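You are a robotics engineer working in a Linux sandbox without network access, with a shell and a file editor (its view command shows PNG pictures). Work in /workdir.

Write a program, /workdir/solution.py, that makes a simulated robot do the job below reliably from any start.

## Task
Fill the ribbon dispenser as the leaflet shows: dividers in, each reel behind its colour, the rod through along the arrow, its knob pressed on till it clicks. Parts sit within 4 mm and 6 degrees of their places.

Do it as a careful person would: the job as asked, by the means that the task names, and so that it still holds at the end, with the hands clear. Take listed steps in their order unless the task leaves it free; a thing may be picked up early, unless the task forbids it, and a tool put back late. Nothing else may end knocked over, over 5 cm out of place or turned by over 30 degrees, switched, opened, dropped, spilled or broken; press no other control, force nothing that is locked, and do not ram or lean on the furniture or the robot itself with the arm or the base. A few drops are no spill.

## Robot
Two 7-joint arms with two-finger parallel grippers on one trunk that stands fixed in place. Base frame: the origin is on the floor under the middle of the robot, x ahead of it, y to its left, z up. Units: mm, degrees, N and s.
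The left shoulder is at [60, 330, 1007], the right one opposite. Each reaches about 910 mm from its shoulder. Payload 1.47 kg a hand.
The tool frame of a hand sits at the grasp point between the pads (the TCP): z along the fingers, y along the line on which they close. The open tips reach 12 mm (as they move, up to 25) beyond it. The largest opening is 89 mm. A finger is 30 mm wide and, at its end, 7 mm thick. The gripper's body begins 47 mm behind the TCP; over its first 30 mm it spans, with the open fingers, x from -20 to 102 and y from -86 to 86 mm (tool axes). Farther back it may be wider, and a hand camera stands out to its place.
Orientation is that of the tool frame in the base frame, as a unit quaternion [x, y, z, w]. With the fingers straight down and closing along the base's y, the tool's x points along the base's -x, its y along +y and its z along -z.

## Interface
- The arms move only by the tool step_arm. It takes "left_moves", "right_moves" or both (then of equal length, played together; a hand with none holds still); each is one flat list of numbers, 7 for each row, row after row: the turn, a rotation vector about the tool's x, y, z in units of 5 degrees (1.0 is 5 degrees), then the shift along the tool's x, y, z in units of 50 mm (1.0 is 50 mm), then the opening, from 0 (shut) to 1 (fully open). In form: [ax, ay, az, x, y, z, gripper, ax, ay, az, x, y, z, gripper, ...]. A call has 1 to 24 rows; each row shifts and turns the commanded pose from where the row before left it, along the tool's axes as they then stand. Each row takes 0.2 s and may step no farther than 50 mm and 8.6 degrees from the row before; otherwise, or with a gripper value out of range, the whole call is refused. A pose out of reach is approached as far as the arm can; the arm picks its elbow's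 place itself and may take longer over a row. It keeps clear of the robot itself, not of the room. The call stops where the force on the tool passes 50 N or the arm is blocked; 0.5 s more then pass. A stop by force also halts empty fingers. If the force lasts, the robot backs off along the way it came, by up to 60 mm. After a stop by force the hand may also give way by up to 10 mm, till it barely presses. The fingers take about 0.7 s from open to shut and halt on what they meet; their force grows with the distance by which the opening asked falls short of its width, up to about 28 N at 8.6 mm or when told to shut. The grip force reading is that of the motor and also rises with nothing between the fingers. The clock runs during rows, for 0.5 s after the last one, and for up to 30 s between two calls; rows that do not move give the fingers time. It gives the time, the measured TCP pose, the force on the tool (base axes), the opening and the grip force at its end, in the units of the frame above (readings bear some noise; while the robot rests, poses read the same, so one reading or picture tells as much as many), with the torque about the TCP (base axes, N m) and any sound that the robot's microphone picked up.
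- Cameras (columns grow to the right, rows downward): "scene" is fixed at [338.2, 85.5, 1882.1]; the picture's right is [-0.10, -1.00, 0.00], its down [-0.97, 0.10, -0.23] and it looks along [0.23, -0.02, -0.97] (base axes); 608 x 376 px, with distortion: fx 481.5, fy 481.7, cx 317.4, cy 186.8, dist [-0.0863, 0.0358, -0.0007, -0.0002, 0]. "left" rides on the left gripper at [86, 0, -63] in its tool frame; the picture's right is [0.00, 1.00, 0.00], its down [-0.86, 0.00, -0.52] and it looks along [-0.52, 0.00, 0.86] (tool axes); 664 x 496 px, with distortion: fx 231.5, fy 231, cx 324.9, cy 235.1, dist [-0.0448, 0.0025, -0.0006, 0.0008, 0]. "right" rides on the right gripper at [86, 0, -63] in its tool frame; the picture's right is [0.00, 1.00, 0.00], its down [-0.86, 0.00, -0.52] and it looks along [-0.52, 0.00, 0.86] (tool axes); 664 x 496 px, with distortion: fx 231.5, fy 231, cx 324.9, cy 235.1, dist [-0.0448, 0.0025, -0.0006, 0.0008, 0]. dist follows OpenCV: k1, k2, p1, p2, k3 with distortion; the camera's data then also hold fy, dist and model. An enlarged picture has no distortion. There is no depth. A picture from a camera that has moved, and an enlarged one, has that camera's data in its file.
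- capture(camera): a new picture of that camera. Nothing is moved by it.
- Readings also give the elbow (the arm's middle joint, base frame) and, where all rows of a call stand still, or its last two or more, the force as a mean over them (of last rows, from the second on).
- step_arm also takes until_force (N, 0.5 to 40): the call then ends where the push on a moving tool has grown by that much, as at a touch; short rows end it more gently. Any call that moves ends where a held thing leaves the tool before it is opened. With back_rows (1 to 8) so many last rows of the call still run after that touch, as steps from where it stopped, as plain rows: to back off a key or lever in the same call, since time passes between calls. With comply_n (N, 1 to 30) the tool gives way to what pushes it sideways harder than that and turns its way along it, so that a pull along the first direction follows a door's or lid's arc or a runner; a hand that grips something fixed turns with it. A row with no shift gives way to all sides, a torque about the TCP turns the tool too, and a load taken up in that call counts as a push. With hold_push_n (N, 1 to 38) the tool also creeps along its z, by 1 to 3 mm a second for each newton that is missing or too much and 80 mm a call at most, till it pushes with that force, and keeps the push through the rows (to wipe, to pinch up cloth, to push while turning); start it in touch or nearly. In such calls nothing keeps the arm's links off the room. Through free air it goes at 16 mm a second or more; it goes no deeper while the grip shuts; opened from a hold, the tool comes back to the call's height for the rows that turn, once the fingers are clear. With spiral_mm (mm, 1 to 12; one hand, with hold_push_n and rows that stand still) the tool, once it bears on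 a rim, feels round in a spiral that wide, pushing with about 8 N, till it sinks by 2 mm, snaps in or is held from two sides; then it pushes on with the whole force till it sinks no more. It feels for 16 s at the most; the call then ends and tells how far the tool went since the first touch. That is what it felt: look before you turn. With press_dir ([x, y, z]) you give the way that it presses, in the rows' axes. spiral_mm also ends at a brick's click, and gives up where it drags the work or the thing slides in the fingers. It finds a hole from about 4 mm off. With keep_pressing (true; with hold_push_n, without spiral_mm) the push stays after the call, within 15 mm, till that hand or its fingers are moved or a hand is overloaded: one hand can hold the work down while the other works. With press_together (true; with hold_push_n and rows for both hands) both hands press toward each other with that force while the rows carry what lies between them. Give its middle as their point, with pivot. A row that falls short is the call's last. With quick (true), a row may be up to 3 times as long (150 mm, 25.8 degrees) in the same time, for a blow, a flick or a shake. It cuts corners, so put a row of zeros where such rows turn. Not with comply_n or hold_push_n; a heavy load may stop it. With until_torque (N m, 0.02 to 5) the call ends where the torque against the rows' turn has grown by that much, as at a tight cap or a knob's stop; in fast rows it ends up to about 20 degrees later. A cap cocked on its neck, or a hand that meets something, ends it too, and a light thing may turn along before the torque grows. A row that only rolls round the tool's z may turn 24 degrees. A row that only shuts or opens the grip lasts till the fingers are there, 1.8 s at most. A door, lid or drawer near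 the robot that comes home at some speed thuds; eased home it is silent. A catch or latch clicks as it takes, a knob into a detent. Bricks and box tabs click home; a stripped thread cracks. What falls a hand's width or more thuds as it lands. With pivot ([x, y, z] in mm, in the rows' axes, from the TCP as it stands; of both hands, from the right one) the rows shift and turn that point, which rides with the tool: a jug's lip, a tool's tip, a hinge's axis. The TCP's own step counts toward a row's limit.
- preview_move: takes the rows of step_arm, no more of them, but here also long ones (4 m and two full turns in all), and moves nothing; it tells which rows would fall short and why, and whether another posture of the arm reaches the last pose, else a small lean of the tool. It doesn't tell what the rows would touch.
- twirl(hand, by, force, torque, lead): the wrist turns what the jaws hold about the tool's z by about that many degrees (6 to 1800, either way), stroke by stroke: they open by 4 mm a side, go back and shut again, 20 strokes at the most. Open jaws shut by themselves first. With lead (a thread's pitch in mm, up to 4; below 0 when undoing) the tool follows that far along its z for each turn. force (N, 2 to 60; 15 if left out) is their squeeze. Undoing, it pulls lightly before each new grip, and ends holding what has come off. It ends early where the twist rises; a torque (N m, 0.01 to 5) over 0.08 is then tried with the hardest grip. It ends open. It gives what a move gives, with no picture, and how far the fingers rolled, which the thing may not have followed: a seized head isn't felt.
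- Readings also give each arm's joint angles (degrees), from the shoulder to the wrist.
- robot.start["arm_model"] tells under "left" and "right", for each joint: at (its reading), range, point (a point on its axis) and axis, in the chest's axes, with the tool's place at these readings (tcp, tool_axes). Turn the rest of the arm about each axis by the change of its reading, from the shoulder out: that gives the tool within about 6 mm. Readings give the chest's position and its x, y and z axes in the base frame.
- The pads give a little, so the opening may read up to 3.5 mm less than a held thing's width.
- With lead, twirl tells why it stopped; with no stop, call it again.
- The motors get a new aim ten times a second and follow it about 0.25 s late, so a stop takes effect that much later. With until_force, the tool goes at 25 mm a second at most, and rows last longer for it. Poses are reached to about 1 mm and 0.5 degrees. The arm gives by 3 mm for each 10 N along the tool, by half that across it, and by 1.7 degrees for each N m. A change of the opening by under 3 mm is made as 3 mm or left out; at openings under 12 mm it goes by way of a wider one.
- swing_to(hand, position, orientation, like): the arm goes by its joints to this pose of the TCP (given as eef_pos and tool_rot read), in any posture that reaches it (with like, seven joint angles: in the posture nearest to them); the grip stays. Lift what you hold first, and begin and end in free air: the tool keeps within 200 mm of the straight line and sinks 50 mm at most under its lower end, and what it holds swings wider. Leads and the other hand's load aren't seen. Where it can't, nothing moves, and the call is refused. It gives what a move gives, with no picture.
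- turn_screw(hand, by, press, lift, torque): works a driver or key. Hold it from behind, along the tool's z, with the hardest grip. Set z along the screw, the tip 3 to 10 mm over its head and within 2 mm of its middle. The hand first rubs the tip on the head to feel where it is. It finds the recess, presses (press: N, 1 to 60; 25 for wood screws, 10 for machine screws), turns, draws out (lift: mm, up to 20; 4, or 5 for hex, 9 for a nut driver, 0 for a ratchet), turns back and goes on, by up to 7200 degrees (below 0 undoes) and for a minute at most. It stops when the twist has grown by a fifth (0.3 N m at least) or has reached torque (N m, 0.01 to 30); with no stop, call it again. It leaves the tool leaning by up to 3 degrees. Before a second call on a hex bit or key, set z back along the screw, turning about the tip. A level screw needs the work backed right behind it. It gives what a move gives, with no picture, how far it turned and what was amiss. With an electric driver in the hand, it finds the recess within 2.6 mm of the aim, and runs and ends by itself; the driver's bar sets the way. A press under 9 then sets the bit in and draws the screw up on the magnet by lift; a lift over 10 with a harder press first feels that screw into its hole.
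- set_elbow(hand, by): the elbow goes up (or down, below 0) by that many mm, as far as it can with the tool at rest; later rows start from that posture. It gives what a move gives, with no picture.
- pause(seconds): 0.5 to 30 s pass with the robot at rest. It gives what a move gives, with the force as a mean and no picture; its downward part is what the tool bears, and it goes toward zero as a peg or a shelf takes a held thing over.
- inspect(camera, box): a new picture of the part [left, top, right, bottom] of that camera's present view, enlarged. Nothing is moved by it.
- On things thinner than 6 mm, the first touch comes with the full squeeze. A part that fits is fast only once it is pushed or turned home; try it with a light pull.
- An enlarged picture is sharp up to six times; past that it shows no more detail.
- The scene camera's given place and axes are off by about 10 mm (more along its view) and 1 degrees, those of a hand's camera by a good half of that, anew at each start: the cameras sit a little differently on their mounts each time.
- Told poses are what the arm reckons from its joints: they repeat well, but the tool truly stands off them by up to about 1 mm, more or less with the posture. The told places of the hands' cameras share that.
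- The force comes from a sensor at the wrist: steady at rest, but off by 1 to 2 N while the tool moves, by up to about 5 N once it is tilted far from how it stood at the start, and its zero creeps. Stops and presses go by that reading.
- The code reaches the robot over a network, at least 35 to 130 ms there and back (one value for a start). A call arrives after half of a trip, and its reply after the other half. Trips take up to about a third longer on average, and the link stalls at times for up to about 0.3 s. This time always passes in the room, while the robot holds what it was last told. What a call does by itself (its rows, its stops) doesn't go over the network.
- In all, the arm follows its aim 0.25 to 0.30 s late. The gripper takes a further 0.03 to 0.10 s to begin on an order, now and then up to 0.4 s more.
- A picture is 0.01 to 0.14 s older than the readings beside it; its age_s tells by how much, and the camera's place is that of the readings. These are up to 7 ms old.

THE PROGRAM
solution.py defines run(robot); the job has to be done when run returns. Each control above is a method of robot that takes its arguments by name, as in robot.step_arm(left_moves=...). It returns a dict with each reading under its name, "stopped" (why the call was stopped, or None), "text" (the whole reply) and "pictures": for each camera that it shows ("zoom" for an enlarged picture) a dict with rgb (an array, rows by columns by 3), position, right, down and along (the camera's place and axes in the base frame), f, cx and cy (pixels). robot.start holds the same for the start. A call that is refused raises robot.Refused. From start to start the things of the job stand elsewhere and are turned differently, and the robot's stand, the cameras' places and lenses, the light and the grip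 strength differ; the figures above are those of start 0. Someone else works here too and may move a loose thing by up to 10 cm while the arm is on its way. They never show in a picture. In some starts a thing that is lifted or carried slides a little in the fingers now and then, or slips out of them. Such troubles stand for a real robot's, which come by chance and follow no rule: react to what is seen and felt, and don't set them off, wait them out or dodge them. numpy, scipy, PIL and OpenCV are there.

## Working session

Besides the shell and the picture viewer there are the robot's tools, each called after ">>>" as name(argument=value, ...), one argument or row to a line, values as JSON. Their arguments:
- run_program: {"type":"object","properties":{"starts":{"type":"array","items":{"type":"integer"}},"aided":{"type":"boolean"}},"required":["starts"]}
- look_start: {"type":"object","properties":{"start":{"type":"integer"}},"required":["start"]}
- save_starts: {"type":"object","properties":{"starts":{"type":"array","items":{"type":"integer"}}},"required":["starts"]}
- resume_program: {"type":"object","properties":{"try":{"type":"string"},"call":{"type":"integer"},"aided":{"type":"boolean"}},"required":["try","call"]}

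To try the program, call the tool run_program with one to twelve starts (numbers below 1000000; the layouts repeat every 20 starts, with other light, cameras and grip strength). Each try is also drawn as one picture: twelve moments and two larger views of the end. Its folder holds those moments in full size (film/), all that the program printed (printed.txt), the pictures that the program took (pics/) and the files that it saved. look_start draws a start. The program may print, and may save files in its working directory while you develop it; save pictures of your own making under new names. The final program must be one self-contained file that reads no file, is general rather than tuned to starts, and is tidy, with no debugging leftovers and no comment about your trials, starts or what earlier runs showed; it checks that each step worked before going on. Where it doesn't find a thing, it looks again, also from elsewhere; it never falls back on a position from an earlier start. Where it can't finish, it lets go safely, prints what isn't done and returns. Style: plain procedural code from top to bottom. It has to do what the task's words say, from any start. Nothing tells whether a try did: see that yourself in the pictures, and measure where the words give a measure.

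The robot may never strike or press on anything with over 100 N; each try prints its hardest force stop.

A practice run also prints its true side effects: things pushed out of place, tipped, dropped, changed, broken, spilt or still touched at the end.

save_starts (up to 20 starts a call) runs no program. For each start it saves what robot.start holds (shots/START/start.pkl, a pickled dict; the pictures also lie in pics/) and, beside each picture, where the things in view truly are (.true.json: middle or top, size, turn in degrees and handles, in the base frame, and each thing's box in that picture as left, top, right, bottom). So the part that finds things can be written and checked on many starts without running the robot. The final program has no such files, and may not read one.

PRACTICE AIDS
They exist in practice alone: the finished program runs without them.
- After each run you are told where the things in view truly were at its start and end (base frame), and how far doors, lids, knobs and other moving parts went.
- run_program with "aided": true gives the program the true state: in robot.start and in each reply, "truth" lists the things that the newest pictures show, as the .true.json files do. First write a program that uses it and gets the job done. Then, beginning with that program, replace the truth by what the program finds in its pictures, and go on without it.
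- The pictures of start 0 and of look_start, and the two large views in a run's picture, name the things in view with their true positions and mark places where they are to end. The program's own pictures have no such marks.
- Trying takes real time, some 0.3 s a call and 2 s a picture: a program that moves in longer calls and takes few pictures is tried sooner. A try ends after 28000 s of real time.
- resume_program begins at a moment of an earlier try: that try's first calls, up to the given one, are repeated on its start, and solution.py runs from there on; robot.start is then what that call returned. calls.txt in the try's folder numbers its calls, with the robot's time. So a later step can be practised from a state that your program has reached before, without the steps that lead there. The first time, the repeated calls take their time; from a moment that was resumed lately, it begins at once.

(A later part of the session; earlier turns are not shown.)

```bash
cd /workdir; cat src/a_base.py src/a_model.py src/b_fit.py
```

```text
"""Fill the ribbon dispenser: five dividers, six reels in the label's order, the rod along the arrow, then its knob.

Every part is found by fitting its shape to pictures from the hand cameras, measured again in the fingers, put in by
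feel and checked in a new picture. What has slipped or been moved is searched for and taken again.
Poses are 4 x 4 matrices in the base frame, in mm; angles are in degrees.
"""

from functools import lru_cache
from itertools import product

import cv2
import numpy as np
from scipy.ndimage import binary_opening
from scipy.optimize import linear_sum_assignment
from scipy.spatial import ConvexHull
from scipy.spatial.transform import Rotation


# ---------------------------------------------------------------- poses and shapes

def pose(at=(0, 0, 0), turn=(0, 0, 0)):
    """4 x 4 pose from a place (mm) and a rotation vector (degrees)."""
    m = np.eye(4)
    m[:3, :3] = cv2.Rodrigues(np.radians(np.array(turn, float)))[0]
    m[:3, 3] = at
    return m


def inv(m):
    return np.linalg.inv(m)


def apply(m, points):
    return np.asarray(points, float) @ m[:3, :3].T + m[:3, 3]


def turn_of(m):
    return Rotation.from_matrix(m[:3, :3]).as_rotvec(degrees=True)


def norm(v):
    return float(np.linalg.norm(v))


def unit(v):
    return np.asarray(v, float) / np.maximum(np.linalg.norm(v, axis=-1, keepdims=True), 1e-9)


def wrap(angle):
    return (angle + 180) % 360 - 180


def bearing(v):
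    return float(np.degrees(np.arctan2(v[1], v[0])))


def lean_of(axis):
    """The angle between a direction and straight up."""
    return float(np.degrees(np.arccos(np.clip(axis[2], -1, 1))))


def solid(corners, gap):
    """Convex body. Each edge sample is a row: point, direction and the normals of the two faces."""
    corners = np.array(corners, float)
    hull = ConvexHull(corners)
    edges = []
    for i, face in enumerate(hull.simplices):
        for k, j in enumerate(hull.neighbors[i]):
            n1, n2 = hull.equations[i, :3], hull.equations[j, :3]
            if j > i and n1 @ n2 < 0.99999:
                a, b = corners[np.delete(face, k)]
                count = max(1, int(norm(b - a) / gap))
                edges += [[*(a + (b - a) * (t + 0.5) / count), *unit(b - a), *n1, *n2] for t in range(count)]
    return {"corners": [corners], "planes": [np.unique(hull.equations.round(5), axis=0)], "edges": np.array(edges)}


def prism(x0, x1, outline, gap):
    return solid([(x, y, z) for x in (x0, x1) for y, z in outline], gap)


def block(x0, x1, y0, y1, z0, z1, gap=5):
    return prism(x0, x1, [(y0, z0), (y1, z0), (y1, z1), (y0, z1)], gap)


def lathe(profile, gap):
    """Round body about x from (x, radius) pairs."""
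    angles = np.arange(32) * np.pi / 16
    return solid([(x, r * np.cos(a), r * np.sin(a)) for x, r in profile for a in angles], gap)


def rim(x, radius, facing):
    """The edge of a round hole about x."""
    rows = [[x, radius * np.cos(a), radius * np.sin(a), 0, -np.sin(a), np.cos(a), facing, 0, 0,
             0, -np.cos(a), -np.sin(a)] for a in np.arange(16) * np.pi / 8]
    return {"corners": [], "planes": [], "edges": np.array(rows)}


def join(*parts):
    """One shape from several, less the edges where they meet."""
    edges = []
    for part in parts:
        free = np.ones(len(part["edges"]), bool)
        for planes in (p for other in parts if other is not part and part["planes"] for p in other["planes"]):
            free &= (part["edges"][:, :3] @ planes[:, :3].T + planes[:, 3]).max(1) > 0.02
        edges.append(part["edges"][free])
    return {"corners": [c for part in parts for c in part["corners"]],
            "planes": [p for part in parts for p in part["planes"]], "edges": np.vstack(edges)}


def lowest(shape, at):
    return float(apply(at, np.vstack(shape["corners"]))[:, 2].min())


def overlaps(shape, at, points, margin):
    """How many of the shape's pieces hold any of these points."""
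    local = apply(inv(at), points)
    return sum(((local @ planes[:, :3].T + planes[:, 3]).max(1) < margin).any() for planes in shape["planes"])


def blocked(shape, points, eye):
    """Which points the shape hides from the eye, all in the shape's own axes."""
    hidden = np.zeros(len(points), bool)
    for planes in shape["planes"]:
        a = points @ planes[:, :3].T + planes[:, 3] + 0.05
        b = planes[:, :3] @ eye + planes[:, 3] + 0.05
        t = a / np.where(a == b, 1e-9, a - b)
        enter = np.where((a > 0) & (b <= 0), t, 0).max(1)
        leave = np.where((a <= 0) & (b > 0), t, 1).min(1)
        hidden |= (enter < leave) & ~((a > 0) & (b > 0)).any(1)
    return hidden


def gripper(opening):
    """The fingers as the hand's camera sees them, and the edge of the gripper's body where their links lie behind."""
    z = tip_reach(opening)
    parts = []
    for side in (-1, 1):
        y = side * opening / 2
        pad = [(k * x, y + side * t, z - back) for t in (0.05, 2) for k in (-1, 1)
               for x, back in ((14.6, 1.8), (12.8, 0), (14.6, 35.5), (12.8, 37.3))]
        back = join(block(-16, 16, y + side * 2, y + side * 7, z - 39, z - 1.4, 1.5),
                    block(-7.8, 7.8, y + side * 7, y + side * 14, z - 39, z - 10.2, 1.5))
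        back["edges"] = back["edges"][back["edges"][:, 2] > z - 27]
        parts += [solid(pad, 1.5), back]
    body = np.array([[24.45, y, -46.5, 0, 1, 0, 0, 0, -1, -1, 0, 0] for y in np.arange(-22, 22.1, 0.8)])
    return join(*parts, {"corners": [], "planes": [], "edges": body[abs(body[:, 1]) > opening / 4 + 7]})


@lru_cache
def bulk(opening, camera=False):
    """The room that a hand takes, with a little to spare."""
    z = tip_reach(opening)
    parts = [block(-38, 26, -55, 55, -260, -45, 999)] + [block(26, 105, -28, 28, -88, -44, 999)] * camera
    for side in (-1, 1):
        y = side * opening / 2
        parts += [block(-16.8, 16.8, y - side * 0.3, y + side * 8, z - 42, z + 0.8, 999),
                  solid([(x, y + side * t, z - 9.5) for x in (-9, 9) for t in (2, 15)]
                        + [(x, side * t, -46) for x in (-19, 19) for t in (2 + opening / 5, 66 + opening / 4)], 999)]
    return {"planes": [planes for part in parts for planes in part["planes"]]}


def outposts(opening):
    """The points of a hand that would meet something first: finger tips, links, body, camera and wrist."""
    z, y = tip_reach(opening), opening / 2
    half = [(x, y + t, z) for x in (-15, -7.5, 0, 7.5, 15) for t in (1, 7)] + [(x, y + 14, z - 11) for x in (-9, 9)]
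    half += [(x, 64 + y / 2, -47) for x in (-20, 20)]
    half += [(-38, y, z) for y in (10, 30, 50) for z in (-90, -115, -140)]
    half += [(102, 25, -47), (102, 25, -85), (-50, 50, -250)]
    return np.array(half + [(x, -y, z) for x, y, z in half])


def tip_reach(opening):
    """How far the finger tips stand beyond the TCP; the fingers swing on 55 mm links."""
    return float(np.sqrt(55 ** 2 - (opening / 2 - 9) ** 2) - 30.95)


# The parts. Each has its origin on the rod's line, x along that line and z up.
AXIS = 36
HALF = 120
SLOTS = (-76, -38, 0, 38, 76)
BAYS = (-95, -57, -19, 19, 57, 95)
ROD_LENGTH = 254.5
FRAME = join(
    block(-120, 120, -37, 37, -36, -26, 6),
    *[prism(k * 112, k * 120, [(-37, -26), (37, -26), (37, 6), (21, 20), (-21, 20), (-37, 6)], 4) for k in (-1, 1)],
    *[block(-112, 112, k * 32, k * 37, -26, -10.5, 6) for k in (-1, 1)],
    *[block(max(x - 16.5, -112), x + 16.5 + (x > 90) / 2, k * 27.5, k * 32, -26, -11, 4)
      for x in BAYS for k in (-1, 1)],
    *[rim(k * x, 4.5, k * facing) for x, facing in ((112, -1), (120, 1)) for k in (-1, 1)])
DIVIDER = join(prism(-2, 2, [(-28.7, -26), (28.7, -26), (30.9, -23.8), (30.9, 6), (15, 20), (-15, 20), (-30.9, 6),
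                             (-30.9, -23.8)], 1.3), rim(-2, 5.5, -1), rim(2, 5.5, 1))
RACK = block(-8, 8, -33, 33, -27, -8)
REEL = join(lathe([(-10, 26), (-9, 26)], 2), lathe([(-9, 23.5), (9, 23.5)], 2), lathe([(9, 26), (10, 26)], 2),
            *[rim(k * 10, r, k) for k in (-1, 1) for r in (9, 14)])
ROD = join(lathe([(-18, 9), (-16, 11), (-1, 11), (0, 10)], 1.5),
           lathe([(0, 4), (ROD_LENGTH - 5.5, 4), (ROD_LENGTH, 1.8)], 3))
KNOB = join(lathe([(-9.5, 10), (-8.5, 11), (7.5, 11), (9.5, 9)], 1.2), rim(-9.5, 4.9, -1))

# Colours as hue, the doubt in it, and the least and the most saturation.
COLOURS = {"mat": (149, 23, 0.15, 0.46), "wood": (36, 8.5, 0.2, 0.68), "brown": (20.5, 7, 0.18, 0.8),
           "timber": (29, 15, 0.18, 0.68), "red": (-3, 11, 0.42, 1.2), "orange": (25, 10, 0.57, 1.2),
           "yellow": (52, 13, 0.48, 1.2), "green": (131, 12, 0.33, 1.2), "blue": (219, 16, 0.32, 1.2),
           "purple": (270, 20, 0.26, 1.2)}
MAT = np.float32([0.69, 1, 0.871])
RIBBONS = ("red", "orange", "yellow", "green", "blue", "purple")
ABOUT = pose(turn=(0, 0, 180))


# ---------------------------------------------------------------- fitting shapes to pictures

COARSE = (5, 3, 2, 1.3, 0.8, 0.5, 0.3, 0.25)
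FINE = (0.8, 0.5, 0.3, 0.25, 0.2)


def project(view, points):
    local = apply(inv(view["camera"]), points)
    return local[..., :2] / np.maximum(local[..., 2:], 1.0) * view["f"] + view["centre"]


def on_level(view, pixels, height):
    """Where the rays through these pixels meet a level plane."""
    flat = (np.asarray(pixels, float) - view["centre"]) / view["f"]
    rays = np.concatenate([flat, np.ones_like(flat[..., :1])], -1) @ view["camera"][:3, :3].T
    eye = view["camera"][:3, 3]
    return eye + rays * (height - eye[2]) / np.minimum(rays[..., 2:], -0.05)


def sample(image, pixels):
    pixels = pixels.astype(np.float32)
    return cv2.remap(image, pixels[..., 0], pixels[..., 1], cv2.INTER_LINEAR, borderMode=cv2.BORDER_REPLICATE)


def tint(view, colour):
    """How surely each pixel has that colour, from 0 to 1. Brown is yellower in the shade or amid the green mat,
    and pale wood in glare; orange is more vivid than brown. Against the frame, whose shade is brown too, the darker
    and redder counts more."""
    if colour not in view["tints"]:
        hue, saturation, value = cv2.split(view["hsv"])
        if colour == "black":
            sure = (0.36 - value) / 0.12
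        elif colour == "finger":
            sure = (1.3 * np.percentile(value, 8) + 0.18 - value) / 0.12
        elif colour == "frame":
            sure = np.maximum(tint(view, "wood"), 0.7 * (1 - tint(view, "mat")) * (1 - tint(view, "black")))
        else:
            middle, width, least, most = COLOURS[colour]
            vivid = (saturation + 0.4 * value - 0.82) / 0.06
            limits = [(saturation - least) / 0.06, (most - saturation) / 0.06] + [vivid] * (colour == "orange")
            if colour == "brown":
                limits += [3 - vivid, np.where(view["over frame"], (29 - hue + 8 * saturation - 12 * value) / 9, 1)]
                amid = cv2.blur(tint(view, "mat"), (int(view["f"] / 4),) * 2) * np.clip(5.5 - 10 * value, 0, 1)
                shade = np.maximum(100 * (0.33 - value), np.where(view["over frame"], 5, 28 * amid))
                hue = np.clip(middle, hue - shade, hue)
            elif colour in ("wood", "timber"):
                hue = np.clip(middle, hue - 130 * np.maximum(value - 0.8, 0), hue)
            sure = np.min([(width - abs(wrap(hue - middle))) / 3, *limits], axis=0) + 0.5
        view["tints"][colour] = np.clip(sure, 0, 1).astype(np.float32)
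    return view["tints"][colour]


def seen_edges(view, shape, at, others):
    """The shape's edge points in view, their pixels, outward normals there, and which lie on its outline."""
    eye = apply(inv(at), view["camera"][:3, 3])
    edges = shape["edges"]
    sight = unit(eye - edges[:, :3])
    front1, front2 = (edges[:, 6:9] * sight).sum(1), (edges[:, 9:] * sight).sum(1)
    sharp = (edges[:, 6:9] * edges[:, 9:]).sum(1) < 0.9
    pixels = project(view, apply(at, edges[:, :3]))
    height, width = view["rgb"].shape[:2]
    keep = ((front1 * front2 <= 0) | (sharp & (front1 > 0))) & (abs((edges[:, 3:6] * sight).sum(1)) < 0.97)
    keep &= (pixels > 4).all(1) & (pixels < (width - 5, height - 5)).all(1)
    keep[keep] = ~blocked(shape, edges[keep, :3], eye)
    for other, where in others:
        into = inv(where) @ at
        keep[keep] = ~blocked(other, apply(into, edges[keep, :3]), apply(into, eye))
    edges, sight, pixels = edges[keep], sight[keep], pixels[keep]
    out = unit(np.cross(edges[:, 3:6], sight))
    out *= np.where((out * (edges[:, 6:9] + edges[:, 9:])).sum(1) < 0, -1, 1)[:, None]
    outline = ~blocked(shape, eye + 3 * (edges[:, :3] + 0.4 * out - eye), eye)
    normals = unit(project(view, apply(at, edges[:, :3] + 0.1 * edges[:, 3:6])) - pixels)[:, ::-1] * (1, -1)
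    away = project(view, apply(at, edges[:, :3] + 0.1 * out)) - pixels
    return edges[:, :3], pixels, normals * np.where((normals * away).sum(1) < 0, -1, 1)[:, None], outline


def match_edges(view, shape, at, colour, spread, others):
    """For each edge point, how many pixels off the picture shows that edge, and how clearly."""
    points, pixels, normals, outline = seen_edges(view, shape, at, others)
    keep = outline | (spread < 1.1)
    if keep.sum() < 4:
        return None
    points, pixels, normals, outline = points[keep], pixels[keep], normals[keep], outline[keep]
    zoom = view["f"] / np.median(np.linalg.norm(apply(at, points) - view["camera"][:3, 3], axis=1))
    width = max(spread * zoom, 1.0)
    steps = np.arange(-int(2.5 * width) - 5, int(2.5 * width) + 6)
    line = pixels[:, None] + normals[:, None] * steps[:, None]
    along = (normals[:, ::-1] * (1, -1))[:, None]
    rgb = sum(sample(view["rgb"], line + k * along) for k in (-1.5, 0, 1.5)) / 3
    slope = np.linalg.norm(rgb[:, 4:-2] - rgb[:, 2:-4], axis=2)
    sharp = slope / (slope + 0.06 * (rgb[:, 3:-3].mean(2) + 30))
    own, mat = sample(tint(view, colour), line), sample(tint(view, "mat"), line)
    contrast = np.maximum(own[:, :-6] - own[:, 6:], 0.6 * (mat[:, 6:] - mat[:, :-6]) * (colour != "frame"))
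    if colour == "brown":
        light = rgb.sum(2) + 1
        contrast = np.maximum(contrast, own[:, :-6] * np.minimum(3 - 3 * light[:, :-6] / light[:, 6:], 0.7))
    clear = sharp * np.where(outline[:, None], 0.15 + np.clip(contrast, 0, 0.85), 0.6)
    clear[:, 1:-1] *= (slope[:, 1:-1] >= slope[:, 2:]) & (slope[:, 1:-1] > slope[:, :-2])
    best = 1 + (clear * np.exp(-0.5 * (steps[3:-3] / width) ** 2))[:, 1:-1].argmax(1)
    rows = np.arange(len(points))
    a, b, c = (slope[rows, best + k] for k in (-1, 0, 1))
    offset = steps[3:-3][best] + np.clip(0.5 * (a - c) / np.minimum(a - 2 * b + c, -1e-6), -0.5, 0.5)
    return {"points": points, "pixels": pixels, "normals": normals, "outline": outline, "offset": offset,
            "clear": clear[rows, best], "sharp": sharp[rows, best] * (clear[rows, best] > 0),
            "width": np.full(len(rows), width), "zoom": np.full(len(rows), zoom)}


def fit(sights, at, freedom, colour, spreads, others=()):
    """Refine a pose from (view, shape) pairs. Freedom is the doubt in its own x, y, z, then in the turns about them.
    Gives the pose and the share of its outline that the pictures bear out."""
    freedom = np.maximum(np.array(freedom, float), 1e-4)
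    x = np.zeros(6)
    for spread in spreads:
        now = at @ pose(x[:3], x[3:])
        nudged = [at @ pose(y[:3], y[3:]) for y in x + 0.01 * np.eye(6)]
        found = []
        for view, shape in sights:
            m = match_edges(view, shape, now, colour, spread, [*others, *view["hidden by"]])
            if m:
                m["rate"] = np.stack([((project(view, apply(n, m["points"])) - m["pixels"]) * m["normals"]).sum(1)
                                      for n in nudged], 1) / 0.01
                found.append(m)
        if not found:
            return now, 0.0
        m = {key: np.concatenate([f[key] for f in found]) for key in found[0]}
        step = np.zeros(6)
        for cut in (2.5, 1.5, 1.0, 0.8, 0.8, 0.8):
            miss = m["offset"] - m["rate"] @ step
            weight = m["clear"] ** 2 / (1 + (miss / (cut * m["width"])) ** 2) ** 2 / m["width"] ** 2
            normal = m["rate"].T @ (m["rate"] * weight[:, None]) + np.diag(freedom ** -2)
            step = np.linalg.solve(normal, m["rate"].T @ (weight * m["offset"]) - x / freedom ** 2)
        x += step
    good = (m["clear"] > 0.25) & (abs(miss) < np.maximum(0.6 * m["zoom"], 1.2))
    return at @ pose(x[:3], x[3:]), float(good[m["outline"]].sum() / max(m["outline"].sum(), 8))


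def best_fit(sights, tries, freedom, colour, others=()):
    """The best fit from several guesses; a later guess has to be clearly better."""
    fits = [fit(sights, guess, freedom, colour, COARSE, others) for guess in tries]
    return next(f for f in fits if f[1] >= max(share for _, share in fits) - 0.04)


def silhouette(view, shape, at, corner, size):
    mask = np.zeros(size[::-1], np.uint8)
    for corners in shape["corners"]:
        outline = cv2.convexHull(np.int32(16 * (project(view, apply(at, corners)) - corner)))
        cv2.fillConvexPoly(mask, outline, 1, shift=4)
    return mask


def rummage(views, shape, colour, around, others):
    """Search at random about a place for poses whose silhouettes cover much of the colour and little else.
    Many groups of poses improve side by side. Gives the best of each, best first."""
    chance = np.random.default_rng(0)
    hull = ConvexHull(np.vstack(shape["corners"]))
    faces = hull.points[hull.simplices]
    areas = np.linalg.norm(np.cross(faces[:, 1] - faces[:, 0], faces[:, 2] - faces[:, 0]), axis=1)
    drawn = np.searchsorted(np.cumsum(areas), (np.arange(240) + 0.5) / 240 * areas.sum())
    points, normals = np.einsum("pk,pkj->pj", chance.dirichlet((1, 1, 1), 240), faces[drawn]), hull.equations[drawn, :3]
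    images = [tint(view, colour) - 0.8 * cv2.blur(tint(view, colour), (121, 121)) - 0.2 for view in views]
    for (view, image), (other, at) in product(zip(views, images), others):
        image[silhouette(view, other, at, 0, view["size"]) > 0] *= other is FRAME
    groups, each = 48, 40
    turns, places = np.tile(np.eye(3), (groups, 1, 1)), np.tile(around, (groups, 1))
    for size in (12, 6, 5, 4, 3, 3, 2, 2, 1.5, 1.5, 1, 1):
        steps = chance.normal(0, size, (groups * each, 6)) * (np.arange(groups * each) % each > 0)[:, None]
        turns = Rotation.from_rotvec(steps[:, 3:] * (0.05 if size < 12 else 1)).as_matrix() @ turns.repeat(each, 0)
        places = places.repeat(each, 0) + steps[:, :3]
        world = points @ turns.transpose(0, 2, 1) + places[:, None]
        scores = -np.clip(STATE["table"] - 1 - world[..., 2], 0, 3).sum(1)
        for view, image in zip(views, images):
            facing = np.einsum("nj,njk->nk", unit(view["camera"][:3, 3] - places), turns) @ normals.T
            scores += (np.maximum(facing, 0) * sample(image, project(view, world))).sum(1)
        best = scores.reshape(groups, each).argmax(1) + np.arange(groups) * each
        turns, places, scores = turns[best], places[best], scores[best]
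    return [pose(places[k], turn_of(turns[k])) for k in np.argsort(-scores)]


def likeness(view, image, shape, at, reach):
    """Slide the shape level, by up to reach pixels, to where its silhouette best covers the image's bright part."""
    pixels = project(view, apply(at, np.vstack(shape["corners"])))
    corner = pixels.min(0).astype(int) - 4
    size = np.minimum(pixels.max(0).astype(int) + 6 - corner, 500)
    inner = silhouette(view, shape, at, corner, size)
    ring = cv2.dilate(inner, np.ones((7, 7), np.uint8)) - inner
    window = cv2.warpAffine(image, np.float32(np.c_[np.eye(2), reach - corner]), tuple(size + 2 * reach))
    pattern = np.float32(inner / max(inner.sum(), 1) - ring / max(ring.sum(), 1))
    _, score, _, place = cv2.minMaxLoc(cv2.matchTemplate(window, pattern, cv2.TM_CCORR))
    origin = project(view, at[:3, 3]) + place - reach
    return score, pose(on_level(view, origin, at[2, 3]) - at[:3, 3]) @ at
```

```bash
cd /workdir; cat src/c_robot.py; cat src/z_run.py
```

```text
# ---------------------------------------------------------------- the robot

HANDS = ("left", "right")
SIDE = {"left": 1, "right": -1}
OTHER = {"left": "right", "right": "left"}
MOUNT = pose((86, 0, -63), (0, -31.17, 0)) @ pose(turn=(0, 0, 90))
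TROUBLES = (RuntimeError, ValueError, cv2.error)
STATE = {}


def call(name, **arguments):
    try:
        reply = getattr(STATE["robot"], name)(**arguments)
    except STATE["robot"].Refused as refusal:
        raise RuntimeError(f"{name} was refused: {refusal}") from refusal
    STATE["reading"].update(reply)
    return reply


def reading(hand, what):
    return STATE["reading"][f"{hand}_{what}"]


def tool(hand):
    return pose(reading(hand, "eef_pos"), Rotation.from_quat(reading(hand, "tool_rot")).as_rotvec(degrees=True))


def aimed(at, heading, pitch=0):
    """Tool pose with the fingers down and the camera toward the heading; pitch leans the fingers that way."""
    return pose(at, (0, 0, heading)) @ pose(turn=(180, 0, 0)) @ pose(turn=(0, pitch, 0))


def grasp(tips, heading, pitch, width):
    """The tool pose that has the finger tips at that place once they are shut on that width."""
    return aimed(tips, heading, pitch) @ pose((0, 0, -tip_reach(width)))


def shifted(m, by):
    return pose(by) @ m


def heading_of(m):
    return bearing(m[:3, 1]) + 90


def from_shoulder(hand, m):
    return m[:3, 3] - (60, SIDE[hand] * 330, 1007)


def twist(hand, m):
    """About how far the last joint stands from the middle of its range."""
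    return wrap(heading_of(m) - bearing(from_shoulder(hand, m)))


def stretch(hand, m):
    """How far the arm has to stretch for a tool pose; it ends at about 640."""
    wrist = from_shoulder(hand, m) - 247 * m[:3, 2]
    along = wrist @ m[:3, 2]
    return float(np.hypot(along, norm(wrist - along * m[:3, 2]) - 76))


def chain(hand, angles):
    """The tool pose at these joint angles, and a point on each joint's axis with its direction."""
    start = STATE["robot"].start
    model = start["arm_model"][hand]
    m, end = pose(start["chest position"]), pose(model["tcp"])
    m[:3, :3], end[:3, :3] = np.transpose(start["chest axes"]), np.transpose(model["tool_axes"])
    points, axes = [], []
    for point, axis, change in zip(np.array(model["point"]), unit(model["axis"]), np.subtract(angles, model["at"])):
        points.append(apply(m, point))
        axes.append(m[:3, :3] @ axis)
        m = m @ pose(point, axis * change) @ pose(-point)
    return m @ end, np.array(points), np.array(axes)


def posture(hand, goal):
    """Joint angles for a tool pose with the elbow up, or None if there are none."""
    side = SIDE[hand]
    angles = np.array([-side * bearing(from_shoulder(hand, goal)), 20, 0, 110, 0, 55, side * twist(hand, goal)])
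    for _ in range(25):
        m, points, axes = chain(hand, angles)
        miss = np.r_[goal[:3, 3] - m[:3, 3], 4 * turn_of(goal @ inv(m))]
        rate = np.vstack([np.radians(np.cross(axes, m[:3, 3] - points)).T, 4 * axes.T])
        pull = np.array([0, 0, 0.05, 0, 0.005, 0, 0])
        step = np.linalg.solve(rate.T @ rate + np.diag(pull + 0.02), rate.T @ miss - pull * angles)
        angles = angles + step / max(1, abs(step).max() / 20)
    low, high = np.transpose(STATE["robot"].start["arm_model"][hand]["range"])
    return angles if norm(miss) < 3 and (angles > low + 5).all() and (angles < high - 5).all() else None


def aim(hand):
    """The pose that the arm was last told, from which its next rows count."""
    return STATE["aim"][hand]


def note_aim(hand, told):
    """Keep track of the told pose, drawn toward the reading so that errors don't add up. True if the arm got there."""
    off = inv(told) @ tool(hand)
    there = norm(off[:3, 3]) < 3 and norm(turn_of(off)) < 1.5
    STATE["aim"][hand] = told @ pose(off[:3, 3] / 2, turn_of(off) / 2) if there else tool(hand)
    return there


def route(hand, start, heading, goals, step):
    """The poses along straight lines through the goals, turning from that heading the way that the wrist allows."""
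    way = [start]
    for goal in goals:
        start, end = way[-1], bearing(from_shoulder(hand, goal)) + twist(hand, goal)
        lean = pose(turn=(0, 0, -heading)) @ start
        change = turn_of(inv(lean) @ pose(turn=(0, 0, -end)) @ goal)
        count = int(np.ceil(max(norm((goal - start)[:3, 3]) / step, (abs(end - heading) + norm(change)) / 8, 1)))
        for share in np.arange(1, count + 1) / count:
            way.append(pose(turn=(0, 0, heading + (end - heading) * share)) @ lean @ pose(turn=change * share))
            way[-1][:3, 3] = (start + (goal - start) * share)[:3, 3]
        heading = end
    return way


def move(hand, *goals, opening=None, step=45, rest=2, **options):
    """Go through the goals and stand still for some rows. True if the hand got to the last goal."""
    if opening is not None:
        STATE["opening"][hand] = float(np.clip(opening / 89, 0, 1))
    middle = bearing(from_shoulder(hand, aim(hand))) + SIDE[hand] * reading(hand, "joint angles")[6]
    way = route(hand, aim(hand), middle + wrap(heading_of(aim(hand)) - middle), goals, step)
    way += way[-1:] * rest
    for first in range(0, len(way) - 1, 24):
        part = way[first:first + 25]
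        rows = [inv(a) @ b for a, b in zip(part, part[1:])]
        flat = [float(v) for row in rows for v in (*turn_of(row) / 5, *row[:3, 3] / 50, STATE["opening"][hand])]
        reply = call("step_arm", **{f"{hand}_moves": flat}, **options)
        STATE["heard"] += reply["text"]
        if reply["stopped"]:
            fine = [shifted(a, (b - a)[:3, 3] * t) for a, b in zip(part, part[1:]) for t in np.linspace(0, 1, 30)]
            note_aim(hand, min(fine, key=lambda m: norm((m - tool(hand))[:3, 3])))
            return False
        if not note_aim(hand, part[-1]) and norm((part[-1] - tool(hand))[:3, 3]) > 10:
            return False
    return norm((way[-1] - tool(hand))[:3, 3]) < 3


def go(hand, *goals, **options):
    """A move that has to get there."""
    if not move(hand, *goals, **options):
        raise RuntimeError(f"the {hand} hand was stopped, or lost what it held")


def jaws(hand, opening, **options):
    move(hand, opening=opening, rest=3, **options)
    return reading(hand, "gripper_width")


def above(m):
    """The same tool pose at a height where nothing stands."""
    return shifted(m, (0, 0, max(0, STATE["table"] + 165 - m[2, 3])))


def reaches(hand, goal):
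    """Whether the arm gets to this tool pose and to above it, with its wrist bent and clear of the trunk."""
    x, y, _ = apply(goal, (0, 0, -247))
    if not 175 < stretch(hand, goal) < 630 or (x < 250 and SIDE[hand] * y < 150):
        return False
    return all(angles is not None and angles[5] > 5 for angles in (posture(hand, m) for m in (goal, above(goal))))


def failures(m):
    """How often something went wrong at about this tool pose."""
    return sum(norm((m - old)[:3, 3]) < 15 and norm(turn_of(inv(old) @ m)) < 25 for old in STATE["failed"])


def setbacks(m):
    """How often, up to four times, something went wrong near this place."""
    return min(sum(norm((old - m)[:3, 3]) < 60 for old in STATE["failed"]), 4)


def crossing(hand, start, goal):
    """The poses by which the arm gets across, turning on the way, after it or before. It must not run out of reach,
    swing against the wall or straighten its wrist."""
    heading = bearing(from_shoulder(hand, start)) + twist(hand, start)
    for goals in ([goal], [shifted(start, (goal - start)[:3, 3]), goal], [shifted(goal, (start - goal)[:3, 3]), goal]):
        way = route(hand, start, heading, goals, 60)
        if all(170 < stretch(hand, m) < 633 and apply(m, outposts(60))[:, 1].max() < STATE["wall"] for m in way):
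            bends = [90 if angles is None else angles[5] for angles in (posture(hand, m) for m in (*way[::2], goal))]
            if min(bends) > min(13, bends[0] - 2, bends[-1] - 2):
                return way
    return []


def swing(hand, goal):
    """Go by the joints to a pose in free air, ending with the elbow up."""
    call("swing_to", hand=hand, position=goal[:3, 3].tolist(), like=posture(hand, goal).tolist(),
         orientation=Rotation.from_matrix(goal[:3, :3]).as_quat().tolist())
    if not note_aim(hand, goal):
        raise RuntimeError(f"the {hand} arm was stopped on its way")


def travel(hand, goal, opening=None):
    """With an empty hand: go up to where nothing stands, across by the joints, and down to the goal."""
    start, end = above(aim(hand)), above(goal)
    angles = posture(hand, end)
    if angles is None or posture(hand, goal) is None:
        raise RuntimeError(f"the {hand} arm does not reach {goal[:3, 3].round()}")
    if norm((goal - aim(hand))[:3, 3]) < 2 and norm(turn_of(inv(goal) @ aim(hand))) < 1:
        return None if opening in (None, 89 * STATE["opening"][hand]) else jaws(hand, opening)
    STATE["failed"].append(goal)
    if start[2, 3] > aim(hand)[2, 3] + 3:
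        move(hand, start, rest=0)
    if norm((end - start)[:3, 3]) > 60 or abs(angles - reading(hand, "joint angles")).max() > 25:
        swing(hand, end)
    go(hand, end, goal, opening=opening, step=35)
    STATE["failed"].pop()


def park(hand):
    travel(hand, aimed((430, STATE["workplace"][1, 3] / 2 + SIDE[hand] * 460, 1000), 0, 10))


def viewpoint(target, heading, slope, distance, upward=5):
    """The tool pose from which the camera sees the target along that heading, sloping so far from straight down.
    It keeps far enough for the fingers to clear what stands on the table."""
    m, sight = aimed((0, 0, 0), heading, slope + upward), aimed((0, 0, 0), heading, slope)[:3, 2]
    distance = max(distance, (target[2] - STATE["table"] - 192) / sight[2])
    return shifted(m, target - distance * sight - apply(m, MOUNT[:3, 3]))


def look(hand, shape=None, at=None, margin=15, box=(0, 0, 664, 496)):
    """A picture from the hand's camera, enlarged on a shape if one is given."""
    now = tool(hand)
    camera = now @ STATE["mount"][hand]
    if shape is not None:
        lens = STATE["robot"].start["pictures"][hand]
        points = apply(inv(camera) @ at, np.vstack(shape["corners"]))
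        flat = points[:, :2] / np.maximum(points[:, 2:], 20)
        flat *= np.maximum(1 - 0.04 * (flat ** 2).sum(1, keepdims=True), 0.8)
        flat = flat * lens["f"] + (lens["cx"], lens["cy"])
        spare = margin * lens["f"] / max(points[:, 2].mean(), 20)
        low, high = np.clip(flat.min(0) - spare, 0, (664, 496)), np.clip(flat.max(0) + spare, 0, (664, 496))
        half = np.clip(max((high - low) / (4, 3)), 28, 165) * np.array([2, 1.5])
        middle = np.clip((low + high) / 2, half, (664, 496) - half)
        box = (*middle - half, *middle + half)
    picture = call("inspect", camera=hand, box=[int(v) for v in box])["pictures"]["zoom"]
    rgb = picture["rgb"].astype(np.float32) / STATE["white"][hand]
    view = {"rgb": cv2.GaussianBlur(rgb, (0, 0), 0.8), "tints": {}, "size": np.array(rgb.shape[1::-1]),
            "hsv": cv2.cvtColor(cv2.GaussianBlur(rgb, (0, 0), 1.2) / 255, cv2.COLOR_RGB2HSV),
            "f": picture["f"], "centre": np.array([picture["cx"], picture["cy"]]), "camera": camera,
            "hidden by": [(bulk(reading(h, "gripper_width")), tool(h)) for h in HANDS]}
    return {**view, "over frame": silhouette(view, FRAME, STATE["frame"], 0, view["size"]) > 0}


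def calibrate(hand):
    """Find how the camera sits on the hand from the fingers in its pictures, and its colour cast: roughly from the
    gripper's white body, then from the green mat."""
    for place in ((540, 230, 980), (500, 130, 1020), (520, 350, 1020)):
        travel(hand, aimed(np.array(place) * (1, SIDE[hand], 1), 0, 35))
        view = look(hand)
        body = np.median(view["rgb"][440:490, 260:400], axis=(0, 1))
        hue, saturation, _ = cv2.split(cv2.cvtColor(view["rgb"] / body, cv2.COLOR_RGB2HSV))
        green = view["rgb"][(abs(hue - 145) < 50) & (abs(saturation - 0.32) < 0.18)]
        if len(green) < 5000:
            continue
        cast = np.median(green, axis=0) / MAT
        STATE["white"][hand] *= cast / cast.mean()
        sights = []
        for opening, box in ((89, (130, 215, 530, 495)), (45, (190, 240, 470, 450)), (13, (130, 215, 530, 495)),
                             (13, (220, 250, 440, 415))):
            width = jaws(hand, opening)
            sights.append(({**look(hand, box=box), "camera": MOUNT, "hidden by": []}, gripper(width)))
        at, _ = fit(sights[:3], np.eye(4), (6, 6, 6, 0, 0, 0), "finger", (8, 6, 4, 3, 2))
        at, share = fit(sights, at, (4, 4, 4, 0.7, 0.7, 0.7), "finger", (3, 2, 1.2, 1.2, 0.6, 0.4, 0.3, 0.2, 0.2, 0.2))
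        if share > 0.6 and norm(turn_of(at)) < 2.3:
            STATE["mount"][hand] = inv(at) @ MOUNT
            return
    raise RuntimeError(f"the {hand} camera does not show its fingers and the mat clearly")


def begin(robot):
    STATE.clear()
    STATE.update(robot=robot, reading=dict(robot.start), heard="", table=740.0, front=380, seated={}, held={},
                 failed=[], threaded=False, frame=pose((500, 0, 776), (0, 0, -90)), workplace=pose(),
                 heights=np.full(GRID.shape[:2], 62.0), opening={hand: 1.0 for hand in HANDS},
                 mount={hand: MOUNT for hand in HANDS}, white={hand: np.ones(3, np.float32) for hand in HANDS})
    STATE["aim"] = {hand: tool(hand) for hand in HANDS}


def persist(step, *arguments):
    """Do a step; after a trouble, let go and begin it anew."""
    for _ in range(6):
        try:
            return step(*arguments)
        except TROUBLES as trouble:
            let_go(trouble)
    raise RuntimeError("too many troubles")


def install(part, parts):
    """Put the part in, and look whether it and those before it sit in their places; in doubt, from both sides."""
    steps = {"divider": insert_divider, "reel": insert_reel, "rod": insert_rod, "knob": press_knob}
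    hands = [part["hand"]]
    try:
        steps[part["kind"]](part)
        hands.append(OTHER[part["hand"]])
    except TROUBLES as trouble:
        let_go(trouble)
    for hand in hands:
        persist(check, hand, parts)
        if part["name"] in STATE["seated"]:
            break


def run(robot):
    begin(robot)
    parts, tries = [], []
    try:
        for hand in HANDS:
            park(OTHER[hand])
            persist(calibrate, hand)
        colours = persist(prepare)
        persist(overview, "left")
        left, right = STATE["workplace"][1, 3] + (260, -270)
        parts += [new_part(f"divider {n}", "divider", x, left) for n, x in enumerate(SLOTS[::-1], 1)]
        parts += [new_part(f"{colour} reel", "reel", x, right, colour=colour) for colour, x in zip(colours, BAYS)]
        knob = new_part("knob", "knob", HALF + 10.5, left)
        parts += [new_part("rod", "rod", -HALF, left, knob=knob), knob]
        while missing := [index for index, part in enumerate(parts) if part["name"] not in STATE["seated"]]:
            tries.append(missing[0])
            if tries.count(missing[0]) > 20:
                raise RuntimeError(f"the {parts[missing[0]]['name']} does not go into its place")
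            install(parts[missing[0]], parts[:max(tries) + 1])
        print("The dispenser is filled.")
    except TROUBLES as trouble:
        undone = [part["name"] for part in parts if part["name"] not in STATE["seated"]] or ["everything"]
        print(f"Stopped: {trouble}. Not done: {', '.join(undone)}.")
    try:
        let_go()
    except TROUBLES as trouble:
        print(f"The hands are not clear: {trouble}.")
```

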